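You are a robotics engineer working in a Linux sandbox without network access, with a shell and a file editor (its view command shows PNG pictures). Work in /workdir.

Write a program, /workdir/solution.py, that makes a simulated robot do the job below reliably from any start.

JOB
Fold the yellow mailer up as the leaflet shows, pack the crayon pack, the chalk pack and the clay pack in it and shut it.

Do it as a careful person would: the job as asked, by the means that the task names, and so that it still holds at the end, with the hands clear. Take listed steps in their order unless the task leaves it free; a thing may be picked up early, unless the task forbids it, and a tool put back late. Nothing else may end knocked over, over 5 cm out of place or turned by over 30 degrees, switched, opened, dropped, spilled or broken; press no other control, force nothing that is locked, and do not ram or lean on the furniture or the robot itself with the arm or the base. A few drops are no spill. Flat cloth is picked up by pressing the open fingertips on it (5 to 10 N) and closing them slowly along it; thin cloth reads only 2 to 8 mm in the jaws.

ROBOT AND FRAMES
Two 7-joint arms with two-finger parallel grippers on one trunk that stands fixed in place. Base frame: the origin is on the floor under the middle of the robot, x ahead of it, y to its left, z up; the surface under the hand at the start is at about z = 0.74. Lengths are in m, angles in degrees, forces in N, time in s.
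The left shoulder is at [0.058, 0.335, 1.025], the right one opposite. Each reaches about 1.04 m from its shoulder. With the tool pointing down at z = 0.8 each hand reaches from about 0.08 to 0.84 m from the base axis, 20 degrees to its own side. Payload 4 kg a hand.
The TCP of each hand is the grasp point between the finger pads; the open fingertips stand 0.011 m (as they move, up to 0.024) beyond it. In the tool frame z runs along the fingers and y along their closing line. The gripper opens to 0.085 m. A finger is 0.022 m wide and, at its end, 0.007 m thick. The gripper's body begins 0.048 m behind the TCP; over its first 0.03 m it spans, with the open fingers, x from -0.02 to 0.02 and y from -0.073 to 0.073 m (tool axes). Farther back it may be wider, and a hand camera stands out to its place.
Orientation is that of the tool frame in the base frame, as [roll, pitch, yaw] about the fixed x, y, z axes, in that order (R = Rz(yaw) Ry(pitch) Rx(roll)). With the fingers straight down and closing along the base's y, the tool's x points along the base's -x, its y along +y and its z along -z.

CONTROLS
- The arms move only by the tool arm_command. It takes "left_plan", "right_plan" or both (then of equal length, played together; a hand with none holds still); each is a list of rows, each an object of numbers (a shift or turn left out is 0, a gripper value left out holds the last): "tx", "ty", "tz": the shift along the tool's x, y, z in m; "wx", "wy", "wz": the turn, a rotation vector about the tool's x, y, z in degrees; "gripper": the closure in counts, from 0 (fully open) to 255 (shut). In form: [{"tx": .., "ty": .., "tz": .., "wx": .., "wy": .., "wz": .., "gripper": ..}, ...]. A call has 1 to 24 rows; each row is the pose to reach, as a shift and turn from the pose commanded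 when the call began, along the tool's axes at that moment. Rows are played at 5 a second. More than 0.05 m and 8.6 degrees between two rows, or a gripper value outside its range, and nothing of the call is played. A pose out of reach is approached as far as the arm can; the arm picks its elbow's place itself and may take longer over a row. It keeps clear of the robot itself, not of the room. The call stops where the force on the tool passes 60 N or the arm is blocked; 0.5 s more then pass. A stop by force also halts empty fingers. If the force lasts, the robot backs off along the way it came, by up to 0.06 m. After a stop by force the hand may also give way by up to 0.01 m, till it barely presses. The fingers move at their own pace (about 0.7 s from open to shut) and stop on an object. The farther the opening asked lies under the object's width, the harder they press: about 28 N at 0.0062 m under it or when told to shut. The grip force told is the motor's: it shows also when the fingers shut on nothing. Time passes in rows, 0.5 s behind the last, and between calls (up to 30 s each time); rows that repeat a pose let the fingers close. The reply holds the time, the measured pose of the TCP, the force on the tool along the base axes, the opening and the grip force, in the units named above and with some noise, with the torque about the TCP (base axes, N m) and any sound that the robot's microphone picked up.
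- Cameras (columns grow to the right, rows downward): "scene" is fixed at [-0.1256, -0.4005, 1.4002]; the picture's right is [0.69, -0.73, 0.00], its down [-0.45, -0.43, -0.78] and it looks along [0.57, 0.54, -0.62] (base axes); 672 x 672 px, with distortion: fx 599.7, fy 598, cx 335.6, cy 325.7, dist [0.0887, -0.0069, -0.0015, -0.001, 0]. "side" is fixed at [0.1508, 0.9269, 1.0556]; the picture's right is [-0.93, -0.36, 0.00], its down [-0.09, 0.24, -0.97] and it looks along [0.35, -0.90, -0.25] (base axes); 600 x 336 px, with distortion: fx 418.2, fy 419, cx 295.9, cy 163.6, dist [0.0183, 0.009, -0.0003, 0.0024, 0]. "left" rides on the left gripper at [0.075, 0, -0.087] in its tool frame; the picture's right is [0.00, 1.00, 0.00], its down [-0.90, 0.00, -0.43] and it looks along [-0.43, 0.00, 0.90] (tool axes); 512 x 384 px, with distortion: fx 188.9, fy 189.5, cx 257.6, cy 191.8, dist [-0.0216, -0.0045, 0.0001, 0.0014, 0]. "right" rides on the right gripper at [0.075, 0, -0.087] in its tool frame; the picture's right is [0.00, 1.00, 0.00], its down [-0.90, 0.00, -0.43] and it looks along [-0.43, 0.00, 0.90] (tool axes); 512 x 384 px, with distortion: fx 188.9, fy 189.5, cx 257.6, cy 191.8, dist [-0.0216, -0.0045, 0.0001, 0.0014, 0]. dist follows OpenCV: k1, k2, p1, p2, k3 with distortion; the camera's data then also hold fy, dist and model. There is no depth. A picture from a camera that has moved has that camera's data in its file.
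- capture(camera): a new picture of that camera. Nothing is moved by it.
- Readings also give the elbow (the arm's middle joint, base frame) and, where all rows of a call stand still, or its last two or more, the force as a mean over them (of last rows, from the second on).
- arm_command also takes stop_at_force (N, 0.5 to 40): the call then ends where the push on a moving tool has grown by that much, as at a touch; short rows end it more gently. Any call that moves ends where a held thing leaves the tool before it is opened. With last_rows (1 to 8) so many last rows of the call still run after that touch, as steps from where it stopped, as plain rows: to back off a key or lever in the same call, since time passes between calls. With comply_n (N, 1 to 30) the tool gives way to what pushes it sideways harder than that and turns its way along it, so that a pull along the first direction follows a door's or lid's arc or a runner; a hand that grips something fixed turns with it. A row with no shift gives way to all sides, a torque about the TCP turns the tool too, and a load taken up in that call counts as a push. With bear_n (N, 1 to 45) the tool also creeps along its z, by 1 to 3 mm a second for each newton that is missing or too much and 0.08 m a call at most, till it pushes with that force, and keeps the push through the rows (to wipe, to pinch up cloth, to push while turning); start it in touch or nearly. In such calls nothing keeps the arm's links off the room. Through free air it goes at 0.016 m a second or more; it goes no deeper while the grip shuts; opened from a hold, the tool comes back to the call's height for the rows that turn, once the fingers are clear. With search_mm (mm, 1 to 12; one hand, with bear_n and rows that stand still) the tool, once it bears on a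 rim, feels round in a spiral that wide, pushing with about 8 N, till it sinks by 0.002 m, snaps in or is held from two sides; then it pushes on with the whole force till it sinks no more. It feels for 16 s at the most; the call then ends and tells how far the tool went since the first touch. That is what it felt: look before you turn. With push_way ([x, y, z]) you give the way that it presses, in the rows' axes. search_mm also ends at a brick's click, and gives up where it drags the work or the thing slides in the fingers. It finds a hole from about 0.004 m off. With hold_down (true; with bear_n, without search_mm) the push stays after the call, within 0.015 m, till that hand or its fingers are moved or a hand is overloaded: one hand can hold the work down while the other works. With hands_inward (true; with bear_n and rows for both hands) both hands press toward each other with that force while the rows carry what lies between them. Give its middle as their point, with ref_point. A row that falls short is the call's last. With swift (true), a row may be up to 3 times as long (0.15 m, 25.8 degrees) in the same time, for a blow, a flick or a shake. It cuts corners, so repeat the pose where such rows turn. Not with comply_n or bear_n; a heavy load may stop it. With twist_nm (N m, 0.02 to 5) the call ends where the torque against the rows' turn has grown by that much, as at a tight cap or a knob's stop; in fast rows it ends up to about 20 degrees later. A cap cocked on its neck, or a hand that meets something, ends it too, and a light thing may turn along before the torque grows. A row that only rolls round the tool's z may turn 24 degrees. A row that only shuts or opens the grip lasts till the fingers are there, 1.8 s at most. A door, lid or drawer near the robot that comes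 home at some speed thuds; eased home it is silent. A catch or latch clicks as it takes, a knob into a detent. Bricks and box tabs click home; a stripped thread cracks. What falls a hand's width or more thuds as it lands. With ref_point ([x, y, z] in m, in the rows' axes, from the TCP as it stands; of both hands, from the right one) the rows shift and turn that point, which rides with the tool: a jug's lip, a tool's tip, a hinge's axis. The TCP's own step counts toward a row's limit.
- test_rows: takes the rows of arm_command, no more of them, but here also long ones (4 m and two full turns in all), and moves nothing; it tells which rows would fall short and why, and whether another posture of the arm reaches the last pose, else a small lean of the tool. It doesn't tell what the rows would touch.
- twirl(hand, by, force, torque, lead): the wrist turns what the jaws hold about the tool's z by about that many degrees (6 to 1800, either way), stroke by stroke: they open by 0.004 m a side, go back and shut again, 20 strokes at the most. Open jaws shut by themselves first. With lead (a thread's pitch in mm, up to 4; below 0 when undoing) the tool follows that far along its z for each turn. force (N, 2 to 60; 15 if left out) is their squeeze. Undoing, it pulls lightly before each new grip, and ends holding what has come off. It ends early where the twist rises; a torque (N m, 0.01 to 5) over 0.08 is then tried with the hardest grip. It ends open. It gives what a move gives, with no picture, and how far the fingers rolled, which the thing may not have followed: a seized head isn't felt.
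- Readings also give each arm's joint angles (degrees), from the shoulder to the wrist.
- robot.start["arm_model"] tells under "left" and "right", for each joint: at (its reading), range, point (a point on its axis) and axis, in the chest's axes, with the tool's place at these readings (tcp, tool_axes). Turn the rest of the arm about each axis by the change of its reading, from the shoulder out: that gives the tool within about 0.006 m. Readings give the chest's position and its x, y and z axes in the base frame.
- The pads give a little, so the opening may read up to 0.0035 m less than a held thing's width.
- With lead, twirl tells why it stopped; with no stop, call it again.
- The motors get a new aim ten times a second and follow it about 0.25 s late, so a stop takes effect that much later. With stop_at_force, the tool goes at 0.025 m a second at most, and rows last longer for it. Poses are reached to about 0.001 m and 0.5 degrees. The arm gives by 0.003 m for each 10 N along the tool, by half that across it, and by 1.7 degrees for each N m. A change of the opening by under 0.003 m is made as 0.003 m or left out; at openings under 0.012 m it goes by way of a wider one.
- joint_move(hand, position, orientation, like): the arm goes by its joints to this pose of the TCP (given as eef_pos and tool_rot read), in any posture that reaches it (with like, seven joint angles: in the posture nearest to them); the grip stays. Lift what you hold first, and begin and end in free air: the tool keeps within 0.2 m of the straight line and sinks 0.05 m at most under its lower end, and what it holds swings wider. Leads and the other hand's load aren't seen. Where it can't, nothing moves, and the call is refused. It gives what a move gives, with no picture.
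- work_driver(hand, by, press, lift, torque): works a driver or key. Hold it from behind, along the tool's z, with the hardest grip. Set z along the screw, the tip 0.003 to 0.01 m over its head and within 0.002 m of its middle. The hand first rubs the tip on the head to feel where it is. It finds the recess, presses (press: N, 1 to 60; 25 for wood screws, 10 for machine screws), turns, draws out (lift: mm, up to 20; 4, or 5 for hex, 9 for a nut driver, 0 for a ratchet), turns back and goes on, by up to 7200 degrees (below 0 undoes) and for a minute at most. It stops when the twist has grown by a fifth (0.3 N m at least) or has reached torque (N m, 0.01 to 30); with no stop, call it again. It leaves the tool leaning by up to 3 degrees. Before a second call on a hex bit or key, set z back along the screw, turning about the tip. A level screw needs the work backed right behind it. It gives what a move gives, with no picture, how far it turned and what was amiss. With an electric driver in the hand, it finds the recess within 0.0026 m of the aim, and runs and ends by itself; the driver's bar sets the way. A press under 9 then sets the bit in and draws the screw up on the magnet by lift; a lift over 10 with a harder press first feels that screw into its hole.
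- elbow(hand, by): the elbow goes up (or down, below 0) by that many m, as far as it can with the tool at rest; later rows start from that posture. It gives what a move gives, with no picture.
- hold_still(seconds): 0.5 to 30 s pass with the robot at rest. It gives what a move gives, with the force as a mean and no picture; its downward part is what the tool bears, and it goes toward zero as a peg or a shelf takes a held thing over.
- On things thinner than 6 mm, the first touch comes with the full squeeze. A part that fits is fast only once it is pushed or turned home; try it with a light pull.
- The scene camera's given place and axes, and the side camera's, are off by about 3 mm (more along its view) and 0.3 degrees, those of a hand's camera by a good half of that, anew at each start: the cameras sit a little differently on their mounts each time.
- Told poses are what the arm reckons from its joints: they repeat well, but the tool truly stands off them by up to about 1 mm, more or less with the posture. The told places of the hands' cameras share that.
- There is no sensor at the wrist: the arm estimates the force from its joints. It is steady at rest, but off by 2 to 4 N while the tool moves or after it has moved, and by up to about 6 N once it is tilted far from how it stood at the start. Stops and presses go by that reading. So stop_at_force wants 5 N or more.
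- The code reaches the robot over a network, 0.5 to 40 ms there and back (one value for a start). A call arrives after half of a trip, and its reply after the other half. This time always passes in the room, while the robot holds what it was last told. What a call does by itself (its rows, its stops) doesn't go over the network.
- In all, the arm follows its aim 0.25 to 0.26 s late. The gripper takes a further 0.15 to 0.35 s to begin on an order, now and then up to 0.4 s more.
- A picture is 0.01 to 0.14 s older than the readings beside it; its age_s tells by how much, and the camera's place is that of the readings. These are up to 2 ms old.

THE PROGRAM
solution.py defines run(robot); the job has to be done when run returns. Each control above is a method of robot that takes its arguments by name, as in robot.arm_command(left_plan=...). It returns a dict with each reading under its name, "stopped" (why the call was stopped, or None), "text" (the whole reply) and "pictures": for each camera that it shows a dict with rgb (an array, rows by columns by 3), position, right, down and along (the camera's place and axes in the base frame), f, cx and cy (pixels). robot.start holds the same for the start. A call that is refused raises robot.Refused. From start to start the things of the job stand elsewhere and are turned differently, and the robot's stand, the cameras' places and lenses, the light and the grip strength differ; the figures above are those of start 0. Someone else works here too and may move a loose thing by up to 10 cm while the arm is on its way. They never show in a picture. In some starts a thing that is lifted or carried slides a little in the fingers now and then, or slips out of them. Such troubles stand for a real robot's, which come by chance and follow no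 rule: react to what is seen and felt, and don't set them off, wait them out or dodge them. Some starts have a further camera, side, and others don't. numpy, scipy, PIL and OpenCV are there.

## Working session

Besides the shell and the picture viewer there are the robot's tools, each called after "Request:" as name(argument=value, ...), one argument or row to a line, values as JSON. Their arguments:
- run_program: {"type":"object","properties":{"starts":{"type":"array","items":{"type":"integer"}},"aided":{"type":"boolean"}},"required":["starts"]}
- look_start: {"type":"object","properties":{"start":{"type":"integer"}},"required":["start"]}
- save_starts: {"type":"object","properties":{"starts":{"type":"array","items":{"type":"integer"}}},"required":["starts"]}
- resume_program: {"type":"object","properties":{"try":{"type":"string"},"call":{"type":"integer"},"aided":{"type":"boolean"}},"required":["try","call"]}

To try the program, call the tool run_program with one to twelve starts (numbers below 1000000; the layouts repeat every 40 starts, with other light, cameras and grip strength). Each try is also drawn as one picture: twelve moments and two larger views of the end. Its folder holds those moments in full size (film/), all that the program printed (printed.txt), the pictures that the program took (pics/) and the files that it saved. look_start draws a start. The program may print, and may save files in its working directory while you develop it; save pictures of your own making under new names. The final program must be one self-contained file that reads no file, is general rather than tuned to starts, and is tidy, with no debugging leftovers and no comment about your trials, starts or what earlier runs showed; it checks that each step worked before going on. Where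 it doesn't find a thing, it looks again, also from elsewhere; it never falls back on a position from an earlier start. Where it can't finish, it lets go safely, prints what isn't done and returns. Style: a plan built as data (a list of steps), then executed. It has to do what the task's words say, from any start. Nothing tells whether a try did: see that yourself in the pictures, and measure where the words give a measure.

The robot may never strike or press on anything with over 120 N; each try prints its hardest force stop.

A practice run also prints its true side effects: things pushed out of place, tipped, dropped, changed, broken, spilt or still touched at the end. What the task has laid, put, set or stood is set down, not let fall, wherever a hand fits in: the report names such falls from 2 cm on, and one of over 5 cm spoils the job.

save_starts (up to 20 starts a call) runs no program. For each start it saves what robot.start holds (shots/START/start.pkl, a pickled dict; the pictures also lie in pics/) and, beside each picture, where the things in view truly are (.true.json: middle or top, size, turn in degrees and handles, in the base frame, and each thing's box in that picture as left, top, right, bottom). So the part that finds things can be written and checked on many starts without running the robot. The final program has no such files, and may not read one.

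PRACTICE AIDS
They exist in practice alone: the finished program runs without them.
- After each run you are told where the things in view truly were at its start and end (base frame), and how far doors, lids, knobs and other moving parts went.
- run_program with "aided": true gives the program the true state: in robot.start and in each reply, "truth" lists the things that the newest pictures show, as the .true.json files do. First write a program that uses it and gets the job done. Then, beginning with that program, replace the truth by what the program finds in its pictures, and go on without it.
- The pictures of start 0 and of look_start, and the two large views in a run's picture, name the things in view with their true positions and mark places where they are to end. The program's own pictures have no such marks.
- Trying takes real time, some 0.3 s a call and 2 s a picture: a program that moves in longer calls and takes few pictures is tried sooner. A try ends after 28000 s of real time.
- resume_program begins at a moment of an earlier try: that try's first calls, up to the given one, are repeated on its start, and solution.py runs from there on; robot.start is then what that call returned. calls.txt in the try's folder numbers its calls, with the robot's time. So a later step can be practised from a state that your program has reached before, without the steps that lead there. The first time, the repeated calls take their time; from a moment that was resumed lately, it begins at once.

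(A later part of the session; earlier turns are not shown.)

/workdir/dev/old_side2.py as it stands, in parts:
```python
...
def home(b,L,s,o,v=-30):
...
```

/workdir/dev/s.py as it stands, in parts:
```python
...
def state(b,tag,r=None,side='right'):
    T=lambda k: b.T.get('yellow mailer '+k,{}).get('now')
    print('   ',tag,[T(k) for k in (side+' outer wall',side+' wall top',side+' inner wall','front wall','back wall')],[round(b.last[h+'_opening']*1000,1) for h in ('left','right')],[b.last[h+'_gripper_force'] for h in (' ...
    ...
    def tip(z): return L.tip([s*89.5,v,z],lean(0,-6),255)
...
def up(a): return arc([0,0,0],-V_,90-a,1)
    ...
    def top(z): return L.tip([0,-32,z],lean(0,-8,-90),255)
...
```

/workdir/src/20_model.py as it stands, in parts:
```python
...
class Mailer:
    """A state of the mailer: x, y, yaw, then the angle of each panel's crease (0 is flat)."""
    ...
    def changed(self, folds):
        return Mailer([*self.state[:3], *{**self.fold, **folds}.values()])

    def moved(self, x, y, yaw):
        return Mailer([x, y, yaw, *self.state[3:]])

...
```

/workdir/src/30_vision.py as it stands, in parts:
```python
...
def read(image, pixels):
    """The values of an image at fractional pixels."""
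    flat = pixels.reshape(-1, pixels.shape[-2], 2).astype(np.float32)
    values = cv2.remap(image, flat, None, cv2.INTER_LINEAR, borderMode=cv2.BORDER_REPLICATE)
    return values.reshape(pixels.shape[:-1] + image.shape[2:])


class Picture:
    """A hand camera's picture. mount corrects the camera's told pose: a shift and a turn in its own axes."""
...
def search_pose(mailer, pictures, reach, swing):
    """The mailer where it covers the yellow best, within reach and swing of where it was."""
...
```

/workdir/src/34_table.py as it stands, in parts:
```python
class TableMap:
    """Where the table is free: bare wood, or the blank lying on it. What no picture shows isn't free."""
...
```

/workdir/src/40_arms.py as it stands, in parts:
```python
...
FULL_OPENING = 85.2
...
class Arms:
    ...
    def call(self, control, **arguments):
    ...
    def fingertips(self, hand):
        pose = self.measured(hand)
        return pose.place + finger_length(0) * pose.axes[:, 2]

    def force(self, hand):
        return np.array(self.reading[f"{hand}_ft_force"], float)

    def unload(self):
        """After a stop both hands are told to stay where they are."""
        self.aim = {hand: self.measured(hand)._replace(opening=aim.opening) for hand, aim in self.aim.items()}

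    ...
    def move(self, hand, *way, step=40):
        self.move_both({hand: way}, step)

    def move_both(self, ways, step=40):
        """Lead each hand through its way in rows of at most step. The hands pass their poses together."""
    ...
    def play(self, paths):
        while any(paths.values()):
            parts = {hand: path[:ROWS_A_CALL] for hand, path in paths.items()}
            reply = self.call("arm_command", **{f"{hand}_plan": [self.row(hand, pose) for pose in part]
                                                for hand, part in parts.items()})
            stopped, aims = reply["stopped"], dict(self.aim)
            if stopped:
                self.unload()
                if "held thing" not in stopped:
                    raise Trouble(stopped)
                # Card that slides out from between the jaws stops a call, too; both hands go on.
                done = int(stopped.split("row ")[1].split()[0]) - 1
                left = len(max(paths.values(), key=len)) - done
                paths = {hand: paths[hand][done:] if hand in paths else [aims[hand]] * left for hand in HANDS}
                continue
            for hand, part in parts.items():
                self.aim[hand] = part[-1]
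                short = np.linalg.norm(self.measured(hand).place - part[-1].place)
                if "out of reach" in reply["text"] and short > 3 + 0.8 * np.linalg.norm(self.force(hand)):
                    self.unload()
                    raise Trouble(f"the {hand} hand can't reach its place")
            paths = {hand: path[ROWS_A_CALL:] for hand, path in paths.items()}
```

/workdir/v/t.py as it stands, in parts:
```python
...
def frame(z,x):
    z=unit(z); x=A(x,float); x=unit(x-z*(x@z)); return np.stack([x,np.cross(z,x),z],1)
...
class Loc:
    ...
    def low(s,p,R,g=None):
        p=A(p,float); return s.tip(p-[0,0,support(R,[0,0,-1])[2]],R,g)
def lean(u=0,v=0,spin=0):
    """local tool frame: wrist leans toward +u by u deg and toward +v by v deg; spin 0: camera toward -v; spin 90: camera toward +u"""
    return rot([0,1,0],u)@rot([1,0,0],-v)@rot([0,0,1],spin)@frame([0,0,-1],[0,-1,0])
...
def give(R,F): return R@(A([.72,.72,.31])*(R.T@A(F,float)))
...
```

```bash
cd /workdir; python3 - <<'E'
s=open('src/40_arms.py').read()
s=s.replace('''                if "out of reach" in reply["text"] and short > 3 + 0.8 * np.linalg.norm(self.force(hand)):
''','''                if short > (3 if "out of reach" in reply["text"] else 15) + 0.8 * np.linalg.norm(self.force(hand)):
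''')
open('src/40_arms.py','w').write(s)
E
cat > src/50_cell.py <<'E'
# ---------------------------------------------------------------- the work place

UPRIGHT = lean()
WORK_YAW = -95.0


class Cell(Arms):
    """The robot, with what it knows of the table and the mailer."""

    def __init__(self, robot):
        super().__init__(robot)
        self.mounts = {hand: np.zeros(6) for hand in HANDS}
        self.mailer, self.table, self.pictures = None, None, []

    @property
    def box(self):
        return self.mailer.frame

    @property
    def fold(self):
        return self.mailer.fold

    def felt(self, hand):
        """The force on a hand, along the mailer's axes."""
        return self.force(hand) @ self.box.axes

    def capture(self, hand):
        return Picture(hand, self.call("capture", camera=hand)["pictures"][hand], self.mounts[hand])

    def hover(self, frame, v, z, spin=0):
        """Both hands side by side over a frame, above all that can stand there."""
        self.move_both({hand: [frame.tip([s * 150, v, z], lean(spin=-s * spin))] for s, hand in SIDE.items()})

    def park(self, shift=0):
        flat = self.fold["back wall"] < 45
        self.hover(Frame(self.box.x, self.box.y, WORK_YAW), (70 if flat else -25) + shift, 260 if flat else 290)

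    def look(self, likely):
        """Measure the mailer anew; likely names the creases that may have changed, and their likely angles."""
        self.mailer = self.mailer.changed(likely)
        for shift in (0, -60, 40):
            self.park(shift)
            self.pictures = [self.capture(hand) for hand in HANDS]
            mailer, quality = track(self.mailer, self.pictures, likely)
            if quality > 0.55:
                self.mailer = mailer
                return
        raise Trouble("the mailer can't be made out")

    def hold(self, hand, spot, axes, force, above, brace=0 * Z):
        """Press the card on the table with shut fingertips. Returns the way back up."""
        box, push, point = self.box, brace - force * Z, vec(*spot, 3.5)
        self.move(hand, box.low([*spot, above], axes), box.low(point + 4 * Z, axes))
        unloaded, deeper = self.felt(hand), give(axes, push)
        self.move(hand, box.low(point, axes), *[box.low(point + deeper, axes)] * 2, step=8)
        missing = push + self.felt(hand) - unloaded
        if np.linalg.norm(missing) > 5:
            self.move(hand, *[box.low(point + deeper + give(axes, missing), axes)] * 2)
        if self.felt(hand)[2] - unloaded[2] < force / 2 or self.fingertips(hand)[2] > TABLE + 14:
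            raise Trouble(f"the {hand} hand doesn't hold the card down")
        return [box.low(point, axes), box.low(point + 8 * Z, axes)]

    def hold_floor(self, s, worker, v=-8, tilt=11):
        """The hand on side s goes to the pose worker while the other holds the mailer's floor down.
        Returns the holder's way out."""
        box, axes = self.box, lean(-6 * s, -tilt)
        above = box.low([-28 * s, v - 24, 130], axes)
        self.move_both({SIDE[-s]: [above], SIDE[s]: [worker]})
        return self.hold(SIDE[-s], (-28 * s, v), axes, 42, 60) + [above]

    def let_go(self):
        """Take both hands out of the work, whatever they were doing."""
        for stage in range(3):
            try:
                self.unload()
                ways = {}
                for hand, aim in self.aim.items():
                    opening = self.opening(hand)
                    if stage == 0:
                        ways[hand] = [aim._replace(opening=min(opening + 12, FULL_OPENING) * (opening > 1.5))] * 4
                    else:
                        place = aim.place - (40 * aim.axes[:, 2] if stage == 1 else (aim.place[2] - TABLE - 290) * Z)
                        ways[hand] = [aim._replace(place=place)] * 2
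                self.move_both(ways, step=20)
            except Trouble as trouble:
                print("While letting go:", trouble)
        self.unload()


E
cat > src/60_flat.py <<'E'
# ---------------------------------------------------------------- finding and placing the blank

def take_posture(cell):
    """Elbows up and out: the posture from which all later paths can be reached."""
    cell.take_posture("left", (480, 300, 1030), [-24, 30, -58, 85, 25, 80, 147])
    cell.take_posture("right", (480, -200, 1030), [-16, 28, -50, 80, 21, 82, 146])


def survey(cell):
    """Find the flat blank, correct the cameras' mounts on it by looking from two sides, and map the table."""
    slack = np.pad(vec(10, 10, 5), (0, len(NAMES) - 1))
    pictures = []
    for x, y in ((450, 180), (380, 180), (480, 330), (480, 0)):
        cell.hover(Frame(x, y, -90), 0, 270)
        pictures += [cell.capture(hand) for hand in HANDS]
        guess = search_pose(Mailer([x - 40, y, -90, *slack[3:]]), pictures[-2:], 280, 180)
        blank, quality = fit(guess, pictures[-2:], slack)
        if quality > 0.6:
            break
    else:
        raise Trouble("no flat yellow blank is to be seen")
    over = Frame(blank.frame.x, blank.frame.y, WORK_YAW)
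    for spin in (0, 179):
        cell.hover(over, 80, 260, spin)
        pictures += [cell.capture(hand) for hand in HANDS]
    cell.hover(over, 80, 260)
    blank, quality = fit(blank, pictures, slack, mount_slack=2.0)
    if quality < 0.8:
        raise Trouble("the pictures of the blank don't agree")
    cell.mailer, cell.table = blank, TableMap(pictures)
    cell.mounts = {picture.hand: picture.mount for picture in pictures}


SIDE_ROOM = [(s * u, v, 0) for s in SIDE for u, v in ((222, -50), (222, 50), (262, -30), (262, 20), (140, 100))]
FLAT_ROOM = SIDE_ROOM + [(-65, 260, 0), (65, 260, 0), (-138, 185, 0), (138, 185, 0)]
TUCK_ROOM = FLAT_ROOM + [(-30, 290, 0), (5, 290, 0)]
Berth = namedtuple("Berth", "room front best")
# room: points that must be free; front: the least way from the floor's middle to the table's edge;
# best: where both arms reach best.
FOR_LIFTING = Berth(TUCK_ROOM, 90, (385, 215))
FOR_WALLS = Berth(FLAT_ROOM, 131, (385, 215))
FOR_SIDES = Berth(SIDE_ROOM, 70, (430, 215))
FOR_PACKING = Berth([(s * 190, v, 0) for s in SIDE for v in (-60, 60, 150)], 70, (430, 215))


def berth_cost(cell, berth, places, yaw, spare):
    points = Frame(0, 0, yaw).to_base(berth.room)[:, :2] + places[:, None]
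    lack = np.maximum(spare - cell.table.gap(points), 0).max(1)
    lack += np.maximum(cell.table.edge + berth.front + spare - places[:, 0], 0)
    return lack + 0.02 * np.linalg.norm(places - berth.best, axis=1)


def best_place(cell, berth):
    places = np.mgrid[300:600:2, 150:400:2].reshape(2, -1).T
    return places[berth_cost(cell, berth, places, WORK_YAW, spare=8).argmin()]


def lies_in(cell, berth):
    box, goal = cell.box, best_place(cell, berth)
    here, there = (berth_cost(cell, berth, np.array([place]), yaw, spare=0)[0]
                   for place, yaw in (((box.x, box.y), box.yaw), (goal, WORK_YAW)))
    return here < there + 2 and np.hypot(box.x - goal[0], box.y - goal[1]) < 20 and abs(wrap(box.yaw - WORK_YAW)) < 2.5


def drag(cell, berth):
    """Press on the card with both hands and slide it to its berth. The card lags behind the fingers,
    so they go a little farther."""
    if cell.fold["back wall"] < 45:
        grips = {"left": ((-60, 170), UPRIGHT), "right": ((125, 0), UPRIGHT)}
    elif cell.fold["left outer wall"] < 10 and cell.fold["right outer wall"] < 10:
        grips = {hand: ((s * 130, -12), lean(s * 18, -3)) for s, hand in SIDE.items()}
    else:
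        return shift_box(cell, berth)

    def at(frame, z):
        return {hand: frame.low([*spot, z], axes) for hand, (spot, axes) in grips.items()}

    def lead_hands(*stations, step=40):
        cell.move_both({hand: [station[hand] for station in stations] for hand in HANDS}, step)

    start = cell.mailer.state[:3]
    way = np.append(best_place(cell, berth) - start[:2], wrap(WORK_YAW - start[2]))
    shares = np.linspace(0, 1, int(max(np.linalg.norm(way[:2]) / 10, abs(way[2]) / 3.3)) + 3)
    frames = [Frame(*start + share * way * (1.15, 1.15, 1.2)) for share in shares]
    lead_hands(at(frames[0], 130), at(frames[0], 10))
    lead_hands(at(frames[0], -1.6), step=6)
    lead_hands(*[at(frame, -1.6) for frame in frames[1:]])
    lead_hands(at(frames[-1], 10), step=8)
    lead_hands(at(frames[-1], 130))
    cell.mailer = cell.mailer.moved(*start + way)


def shift_box(cell, berth):
    raise Trouble("the box can't be dragged")


# ---------------------------------------------------------------- creasing flat flaps

def lift_edge(cell, hand, hinge, out, length, spot, holder_axes, push, angle):
    """No finger fits under a flat flap. So one hand holds the card down at spot, while the other pushes
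    on the flap's cut edge and takes it up by friction, till the crease keeps a bend."""
    box, holder, hinge = cell.box, "left" if hand == "right" else "right", vec(*hinge, 0)
    half = 11 if out[1] else 7

    def edge_at(point):
        return box.tip(point + half * out, UPRIGHT)

    def pressure(bend):
        return (cell.felt(hand) - unloaded) @ raised(out, bend)

    edge, above = hinge + length * out, box.low([*spot, 60], holder_axes)
    cell.move_both({hand: [edge_at(edge + 8 * out + 60 * Z)], holder: [above]})
    cell.move(hand, edge_at(edge + 8 * out + 10 * Z))
    release = cell.hold(holder, spot, holder_axes, min(48, 2.1 * push), 10)
    unloaded, held = cell.felt(hand), cell.aim[holder]
    braced = held._replace(place=held.place + box.axes @ give(holder_axes, 0.45 * push * out))
    cell.move(hand, edge_at(edge + 8 * out - 1.5 * Z), edge_at(edge - 2 * Z), step=6)
    aim = edge + give(UPRIGHT, -push * out) - (3 + 6 * max(0, out[1])) * Z
    cell.move_both({hand: [edge_at(aim)], holder: [braced]}, step=4)
    cell.move(hand, edge_at(aim))
    bend, kept = 0, True
    for _ in range(12):
        stride, more = min(6 if bend < 16 else 12, angle - bend), np.clip(0.6 * (push - pressure(bend)), -4, 4)
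        way = []
        for to in np.linspace(bend, bend + stride, int(np.ceil(stride / 3)) + 1)[1:]:
            swing = raised(out, to) - raised(out, bend)
            way.append(aim + length * swing + give(UPRIGHT, -push * swing - more * raised(out, to)))
        cell.move(hand, *map(edge_at, way))
        aim, edge = way[-1], box.to_local(cell.fingertips(hand)) - half * out
        bend = max(0, np.degrees(np.arctan2(edge[2], (edge - hinge) @ out)))
        kept = pressure(bend) > push / 3
        if bend > angle - 3 or not kept:
            break
    cell.move_both({hand: [edge_at(edge)], holder: [held]}, step=6)
    beyond = hinge + (length + 14) * out
    cell.move(hand, edge_at(edge + 8 * out - 3 * Z), edge_at(beyond + (edge[2] + (-6 if kept else 2)) * Z),
              edge_at(beyond + 70 * Z), step=20)
    cell.move(holder, *release, above)


def lift_side(cell, s):
    lift_edge(cell, SIDE[s], (s * 156, 0), s * U, 60.7, (s * 132, 0), lean(-s * 30), 16 + 2 * cell.attempt, 48)


def lift_tuck(cell):
    lift_edge(cell, "left", (-12, 202.5), V, 54, (10, 180), lean(38), 24 + 2 * cell.attempt, 46)


def lift_front(cell):
    lift_edge(cell, "right", (24, -49), -V, 58.5, (20, 2), lean(-24, 28), 26 + 1.5 * cell.attempt, 42)


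# ---------------------------------------------------------------- front wall, back wall and ears

def fold_front(cell):
    """Slip under the creased front wall, raise it and push it far over the floor."""
    box, holder_axes, axes = cell.box, lean(-22, 28), lean(20, -8)

    def at(angle, radius, dz=0):
        return box.tip(vec(40, -49, HALF_CARD + dz) + radius * raised(-V, angle) - lead(axes, V - 0.5 * Z), axes)

    cell.move_both({"left": [box.low([12, 2, 60], holder_axes)], "right": [box.low([40, -135, 70], axes)]})
    release = cell.hold("left", (12, 2), holder_axes, 40, 10, brace=-4 * V)
    cell.move("right", at(17, 72, -13))
    cell.move("right", at(17, 62, -13), at(17, 52, -13), at(24, 52, -14), at(31, 52, -15), at(40, 53, -16),
              at(50, 53, -16), at(60, 54, -15), at(70, 54, -13), at(80, 55, -11), step=10)
    cell.move("right", *[at(angle, 47) for angle in (90, 100, 110, 120, 130, 140, 148, 155, 160, 160)])
    cell.move("right", *[at(angle, 47) for angle in range(150, 55, -10)], at(60, 70, 30))
    cell.move("left", *release, box.low([12, 2, 90], holder_axes))


def fold_back(cell):
    """Raise back wall, lid and tuck flap as one lever by the flap's edge, in two strokes, so that the
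    lid's crease isn't bent; then push the wall itself far over the floor."""
    box, holder_axes, tilted = cell.box, lean(35), lean(0, 18)

    def at(angle, radius, dz=0, dv=0, axes=UPRIGHT):
        return box.tip(vec(55, 49 + dv, dz) + radius * raised(V, angle) - 11 * axes[:, 0], axes)

    cell.move_both({"left": [box.tip([-60, 200, 200], UPRIGHT)], "right": [box.low([138, 2, 40], holder_axes)]})
    release = cell.hold("right", (138, 2), holder_axes, 35, 40)
    cell.move("left", at(4.5, 216, 100), at(4.5, 216, 10))
    cell.move("left", at(4.5, 214, -15), at(4.5, 202, -15), *[at(a, 201, -15) for a in (8, 12, 16, 20)], step=8)
    cell.move("left", *[at(a, 201, -15) for a in range(24, 57, 4)])
    cell.move("left", *[at(a, 201, -15) for a in range(50, 25, -6)], at(22, 215, -15), at(22, 228, -15))
    cell.move("left", at(21, 215, -68, 8.5), at(21, 201, -68, 8.5), step=15)
    cell.move("left", *[at(a, 201, -68 + (a - 21) * 0.08, 8.5) for a in np.linspace(21, 85, 15)[1:]])
    cell.move("left", *[at(a, 138) for a in range(85, 128, 7)])
    cell.move("left", at(126, 110), at(126, 80, axes=tilted), at(126, 52, axes=tilted), step=15)
    cell.move("left", *[at(a, 52, axes=tilted) for a in (138, 138, 147, 147, 153, 153, 153)], step=5)
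    cell.move("left", *[at(a, 52, axes=tilted) for a in range(145, 119, -8)], at(110, 70, axes=tilted),
              *[at(a, 105, axes=tilted) for a in range(100, 59, -8)], step=20)
    cell.move("right", *release, box.low([170, 0, 120], UPRIGHT))
    cell.move("left", box.low([0, 150, 270], UPRIGHT))


def fold_ear(cell, s, wall):
    """Sweep an ear round its hinge till it nearly meets its wall."""
    box, hand, back = cell.box, SIDE[s], wall == "back"
    out, upright = (V if back else -V), cell.fold[f"{wall} wall"]
    hinge, inward = s * 90 * U + 49 * out + HALF_CARD * Z + 15 * raised(out, upright), raised(out, upright + 90)
    # How the wrist leans outward and back as the ear's angle grows.
    angles, outward, backward = zip(*([(0, 50, 12), (35, 48, 2), (70, 38, -12), (110, 30, -16), (170, 26, -18)]
                                      if back else [(0, 28, -15), (90, 28, -5), (170, 26, 0)]))

    def at(angle, radius=36, dz=0, deeper=0):
        along, push = s * cos(angle) * U + sin(angle) * inward, -s * sin(angle) * U + cos(angle) * inward
        spin = np.interp(angle, [35, 110], [12, 0]) if back and s < 0 else 0
        axes = lean(s * np.interp(angle, angles, outward), np.interp(angle, angles, backward), spin)
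        point = hinge + radius * along - push * (thickness(axes, push) + HALF_CARD - deeper)
        return box.tip([*point[:2], np.interp(angle, [0, 90, 180], [16, 19, 16]) + dz], axes)

    release = cell.hold_floor(s, box.low([s * 170, -70, 130], lean(s * 25)), v=0, tilt=10)
    if back:
        cell.move(hand, at(-10, 80, 90, -12), at(-10, 70, 15, -14), at(-10, 38, 0, -14))
    else:
        cell.move(hand, at(-10, 35, 90, -48), at(-10, 35, 0, -44), at(-10, 35, 0, -12))
    cell.move(hand, *[at(a, deeper=np.interp(a, [0, 120, 180], [0, 2, 4])) for a in [*range(-10, 181, 10), 180, 180]])
    cell.move(hand, *[at(a) for a in range(165, 69, -15)], at(70, 40, 10, -4), at(70, 70, 90, -4))
    cell.move(SIDE[-s], *release)


E
cat > src/70_sides.py <<'E'
# ---------------------------------------------------------------- the side walls

def side_hold(cell, s):
    return cell.hold_floor(s, cell.box.low([s * 190, -50, 150], lean(s * 20)))


def raise_walls(cell):
    """Folding the ears has drawn the front and back walls outward; push both up again."""
    box, axes = cell.box, lean(20)

    def lead_finger(*points, step=40):
        cell.move("right", *[box.tip(point, axes) for point in points], step=step)

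    release = side_hold(cell, 1)
    lead_finger((100, -120, 110), (68, -115, 38))
    lead_finger((68, -57, 38), step=15)
    lead_finger((68, -78, 38), step=4)
    lead_finger((68, -90, 100), (190, -50, 170), (215, 60, 170), (205, 160, 130), (122, 160, 98))
    lead_finger((122, 100, 98), (122, 55, 108), step=20)
    lead_finger((122, 100, 104), step=8)
    lead_finger((215, 100, 140), (215, 0, 150))
    cell.move("left", *release)


def roll_side(cell, s):
    """Raise a side and roll its inner wall over the ears; on the way back, crease its narrow top."""
    box, hand, out = cell.box, SIDE[s], s * U
    hinge = vec(s * 93.4, -12, HALF_CARD)

    def at(u, z, tilt=32):
        return box.tip([s * u, -12, z], lean(s * tilt, -6))

    def behind_flap(outer, flap, radius, tilt=32):
        axes, push = lean(s * tilt, -6), raised(out, flap + 90)
        point = hinge + 66 * raised(out, outer) + radius * raised(out, flap)
        return box.tip(point - push * (thickness(axes, push) + HALF_CARD), axes)

    def on_top(outer, top, inner, tilt, deeper=3):
        flap = outer + top + inner
        point = hinge + 59.1 * raised(out, outer) + 6.7 * raised(out, outer + top) + 8 * raised(out, flap)
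        point += (HALF_CARD - deeper) * raised(out, flap - 90) + 7 * raised(out, 180 - tilt)
        return box.tip(point, lean(s * tilt, -6))

    release = side_hold(cell, s)
    cell.move(hand, at(240, 60), at(236, 6))
    cell.move(hand, at(222, 6), at(218, 9), at(214, 14), at(209, 19), at(200, 21), at(185, 22),
              behind_flap(2, 81, 17), step=12)
    cell.move(hand, *[behind_flap(*stage) for stage in ((10, 90, 16), (20, 100, 16), (32, 112, 15), (45, 125, 15),
                                                        (60, 140, 16), (75, 155, 17), (86, 166, 18, 26))], step=12)
    cell.move(hand, at(77, 68, 20), at(75, 62, 18), at(74, 56, 18), step=4)
    cell.move(hand, on_top(88, 80, 34, 20), on_top(75, 88, 24, 24), on_top(60, 100, 12, 28, 4),
              on_top(48, 112, 2, 32, 6), *[on_top(38, 124, -8, 35, 8)] * 3, step=5)
    cell.move(hand, on_top(42, 80, 10, 35, 0), on_top(42, 60, 20, 35, -8), at(170, 110, 35), step=8)
    cell.move(SIDE[-s], *release)


def pinch_ears(cell, s):
    """Take both ears of a side by their tips and draw them down, which stands the front and back walls
    upright. The hand keeps its hold."""
    box, hand = cell.box, SIDE[s]

    def at(z, opening=0.3):
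        return box.tip([s * 90, 0.5, z], lean(0, -10), opening)

    def height():
        return cell.fingertips(hand)[2] - TABLE

    cell.move(hand, at(130, 22), at(65, 22))
    cell.move(hand, at(21, 22), step=20)
    cell.move(hand, *[at(21)] * 7)
    walls = (cell.fold["front wall"] + cell.fold["back wall"]) / 2
    goal, z = height() - (86 - walls) / 1.15, 17
    for _ in range(8):
        if height() - goal < 0.8 or cell.felt(hand)[2] > 48:
            break
        z -= np.clip(height() - goal, 1.5, 5)
        cell.move(hand, at(z), step=2)
    return [at(height() - 1), *[at(height() - 1, 20)] * 5, at(70, 20), at(130, 20)]


def lock_side(cell, s):
    """Close the rolled side over the ears between the jaws, slide its tab into the floor's slot and
    press its top flat. The first side needs the walls held upright from the other."""
    box, hand, out = cell.box, SIDE[s], s * U

    def astride(outer, radius, tilt, width, opening=None, back=0):
        axes = lean(s * tilt, -6)
        point = vec(s * 93.4, -12, HALF_CARD) + radius * raised(out, outer) + HALF_CARD * raised(out, outer - 90)
        point += width / 2 * raised(out, 180 - tilt) - back * axes[:, 2]
        return box.tip(point, axes, width if opening is None else opening, width)

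    def on_wall(z, opening):
        return astride(90, z, 0, 9.5, opening)

    def on_top(z):
        return box.tip([s * 89.5, -12, z], lean(0, -6))

    if cell.fold[f"{SIDE[-s]} outer wall"] < 80:
        release = pinch_ears(cell, -s)
    else:
        release = side_hold(cell, s)
    clicks = cell.clicks
    cell.move(hand, astride(30, 58, 55, 52, back=60))
    cell.move(hand, astride(30, 56, 55, 52), step=12)
    cell.move(hand, astride(50, 52, 48, 50), astride(70, 48, 40, 46), astride(88, 42, 30, 40), step=12)
    cell.move(hand, astride(90, 34, 20, 38), astride(90, 24, 10, 36), astride(90, 13, 2, 35), step=8)
    for width in (26, 20, 15, 11):
        cell.move(hand, *[astride(90, 13, 0, width)] * 3)
    cell.move(hand, *[on_wall(13, 6)] * 4)
    cell.move(hand, on_wall(1, 6), step=3)
    if cell.clicks == clicks:
        cell.move(hand, *[on_wall(1, 3)] * 3, on_wall(-11, 3), step=3)
    cell.move(hand, on_wall(11, 6), *[on_wall(11, 20)] * 4, step=5)
    cell.move(hand, on_wall(80, 20), *[on_wall(76, 0)] * 4, step=20)
    cell.move(hand, on_top(64), *[on_top(49)] * 2, step=5)
    cell.move(hand, on_top(70), step=6)
    cell.move(hand, on_top(130))
    cell.move(SIDE[-s], *release, step=20)


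E
cat > src/80_lid.py <<'E'
# ---------------------------------------------------------------- wings, tuck flap and lid

LID_HINGE, LID_LENGTH = vec(0, 49, 60.4), 94.5


def forward(angle):
    """The upward direction, tipped toward the front wall."""
    return raised(-V, 90 - angle)


def lid_angle(cell):
    return cell.fold["back wall"] + cell.fold["lid"] - 90


def on_flap(lid, flap, radius):
    return LID_HINGE + LID_LENGTH * forward(lid) + radius * forward(lid + flap)


def fold_wing(cell, s):
    """Sweep a wing of the standing lid round its hinge; the lid gives way a little meanwhile."""
    box, hand, rest = cell.box, SIDE[s], lid_angle(cell)

    def at(angle, radius=38, dz=0, deeper=0, load=1):
        lid = rest + load * np.interp(angle, [0, 15, 90, 165, 180], [0, 9, 0, -10, -13])
        inward = forward(lid + 90)
        along, push = s * cos(angle) * U + sin(angle) * inward, -s * sin(angle) * U + cos(angle) * inward
        axes = lean(s * np.interp(angle, [0, 90, 170], [26, 30, 22]), np.interp(angle, [0, 90, 170], [0, -12, -25]))
        point = LID_HINGE + s * 82 * U + 48 * forward(lid) + radius * along + dz * Z
        return box.tip(point - push * (thickness(axes, push) + HALF_CARD - deeper), axes)

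    release = side_hold(cell, s)
    cell.move(hand, at(0, 130, 40, -5), at(0, 110, 20, -22), at(0, 38, 0, -16))
    cell.move(hand, *[at(a, deeper=np.interp(a, [0, 120, 180], [2, 3, 4])) for a in [*range(0, 181, 10), 180, 180]])
    cell.move(hand, *[at(a, load=(a - 75) / 105) for a in range(168, 71, -12)], at(72, 70, 20, -6, load=0))
    cell.move(SIDE[-s], *release)


def fold_tuck(cell):
    """Press on the edge of the tuck flap, along the lid, till the flap has buckled past square."""
    box, rest, start = cell.box, lid_angle(cell), cell.fold["tuck flap"]

    def at(flap, force=0, lid=13, back=0):
        axes = lean(0, -np.interp(flap, [20, 60, 110], [5, 14, 32]))
        return box.tip(on_flap(lid, flap, 54) - back * axes[:, 2] - 0.5 * force * forward(lid), axes)

    cell.move("left", box.tip([-220, -20, 250], UPRIGHT))
    cell.move("right", box.tip([30, -20, 280], UPRIGHT), at(start, lid=rest, back=50), at(start, lid=rest, back=8))
    cell.move("right", at(start, lid=rest), at(start, 8, rest + 1), at(start, 14, rest + 6), step=4)
    cell.move("right", *[at(flap, min(22, 6.5 / sin(flap)), np.interp(flap, [start, start + 12], [rest + 6, 13]))
                         for flap in [*np.linspace(start, 110, 19)[1:], 110, 110]])
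    cell.move("right", *[at(flap, lid=(flap - 45) / 5) for flap in range(100, 44, -11)], at(45, lid=0, back=30),
              box.tip([30, -20, 280], UPRIGHT))


def shut_lid(cell):
    """Squeeze lid and tuck flap into a V between the jaws, carry them down till the flap is behind the
    front wall, let the flap go and press the lid home."""
    box, rest, start = cell.box, lid_angle(cell), cell.fold["tuck flap"]
    bite, folded = 30, 122
    narrow = 2 * bite * cos(folded / 2) + 2 * HALF_CARD * sin(folded / 2)

    def jaws(point, tilt, width, deeper):
        # Leaning back, the arm reaches only if it also leans to its own side.
        aside = np.interp(tilt, [-10, 20], [0, 16])
        point = point + (deeper - 11 * sin(aside)) * lean(0, tilt)[:, 2] + 29 * sin(aside) * U
        return box.tip(point, turn(U, -tilt) @ lean(aside, 0, -90), width)

    def by_flap(lid, flap, tilt, width, deeper):
        point = on_flap(lid, flap, bite) - HALF_CARD * forward(lid + flap + 90) + width / 2 * forward(-90 - tilt)
        return jaws(point, tilt, width, deeper)

    def by_lid(lid, tilt, width, deeper=2.5):
        point = LID_HINGE + (LID_LENGTH - bite) * forward(lid) - HALF_CARD * forward(lid + 90)
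        return jaws(point - width / 2 * forward(-90 - tilt), tilt, width, deeper)

    def on_lid(z):
        return box.tip([0, -32, z], lean(0, -8, -90))

    cell.move("left", box.tip([-260, -60, 250], UPRIGHT))
    cell.move("right", box.tip([150, -25, 270], lean(0, 0, -90)), by_flap(rest, start, 6, 66, -50))
    cell.move("right", by_flap(rest, start, 20, 66, -6), step=20)
    cell.move("right", *[by_flap(rest + (10 - rest) * k, start + (folded - start) * k, 20,
                                 66 + (narrow - 66) * k ** 2, 2.5 * k) for k in [*np.linspace(0, 1, 11), 1]], step=20)
    for first, last in ((10, 45), (45, 56), (56, 66)):
        cell.move("right", *[by_lid(lid, 90 - folded / 2 - lid, narrow) for lid in np.arange(last, first, -3.5)[::-1]],
                  step=20)
    cell.move("right", *[by_lid(66, -36, width) for width in (38, 44, 50, 56, 56, 56)], step=20)
    cell.move("right", *[by_lid(lid, -36, 56) for lid in (70, 74, 78, 82, 86, 88, 88)], step=20)
    cell.move("right", *[by_lid(lid, -36, 56, 0) for lid in range(84, 63, -4)], by_lid(64, -36, 56, -60), step=20)
    cell.move("right", on_lid(140), on_lid(110))
    cell.move("right", on_lid(64), *[on_lid(50)] * 3, on_lid(62), step=5)
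    cell.move("right", on_lid(130))


E
```

```text
(no output)
```

```bash
cd /workdir; wc -l src/*; cat src/*.py > v/t.py; python3 -m py_compile v/t.py && echo ok
```

```text
  112 src/10_base.py
  111 src/20_model.py
  172 src/30_vision.py
   32 src/34_table.py
   92 src/40_arms.py
   89 src/50_cell.py
  222 src/60_flat.py
  120 src/70_sides.py
   94 src/80_lid.py
 1044 total
ok
```

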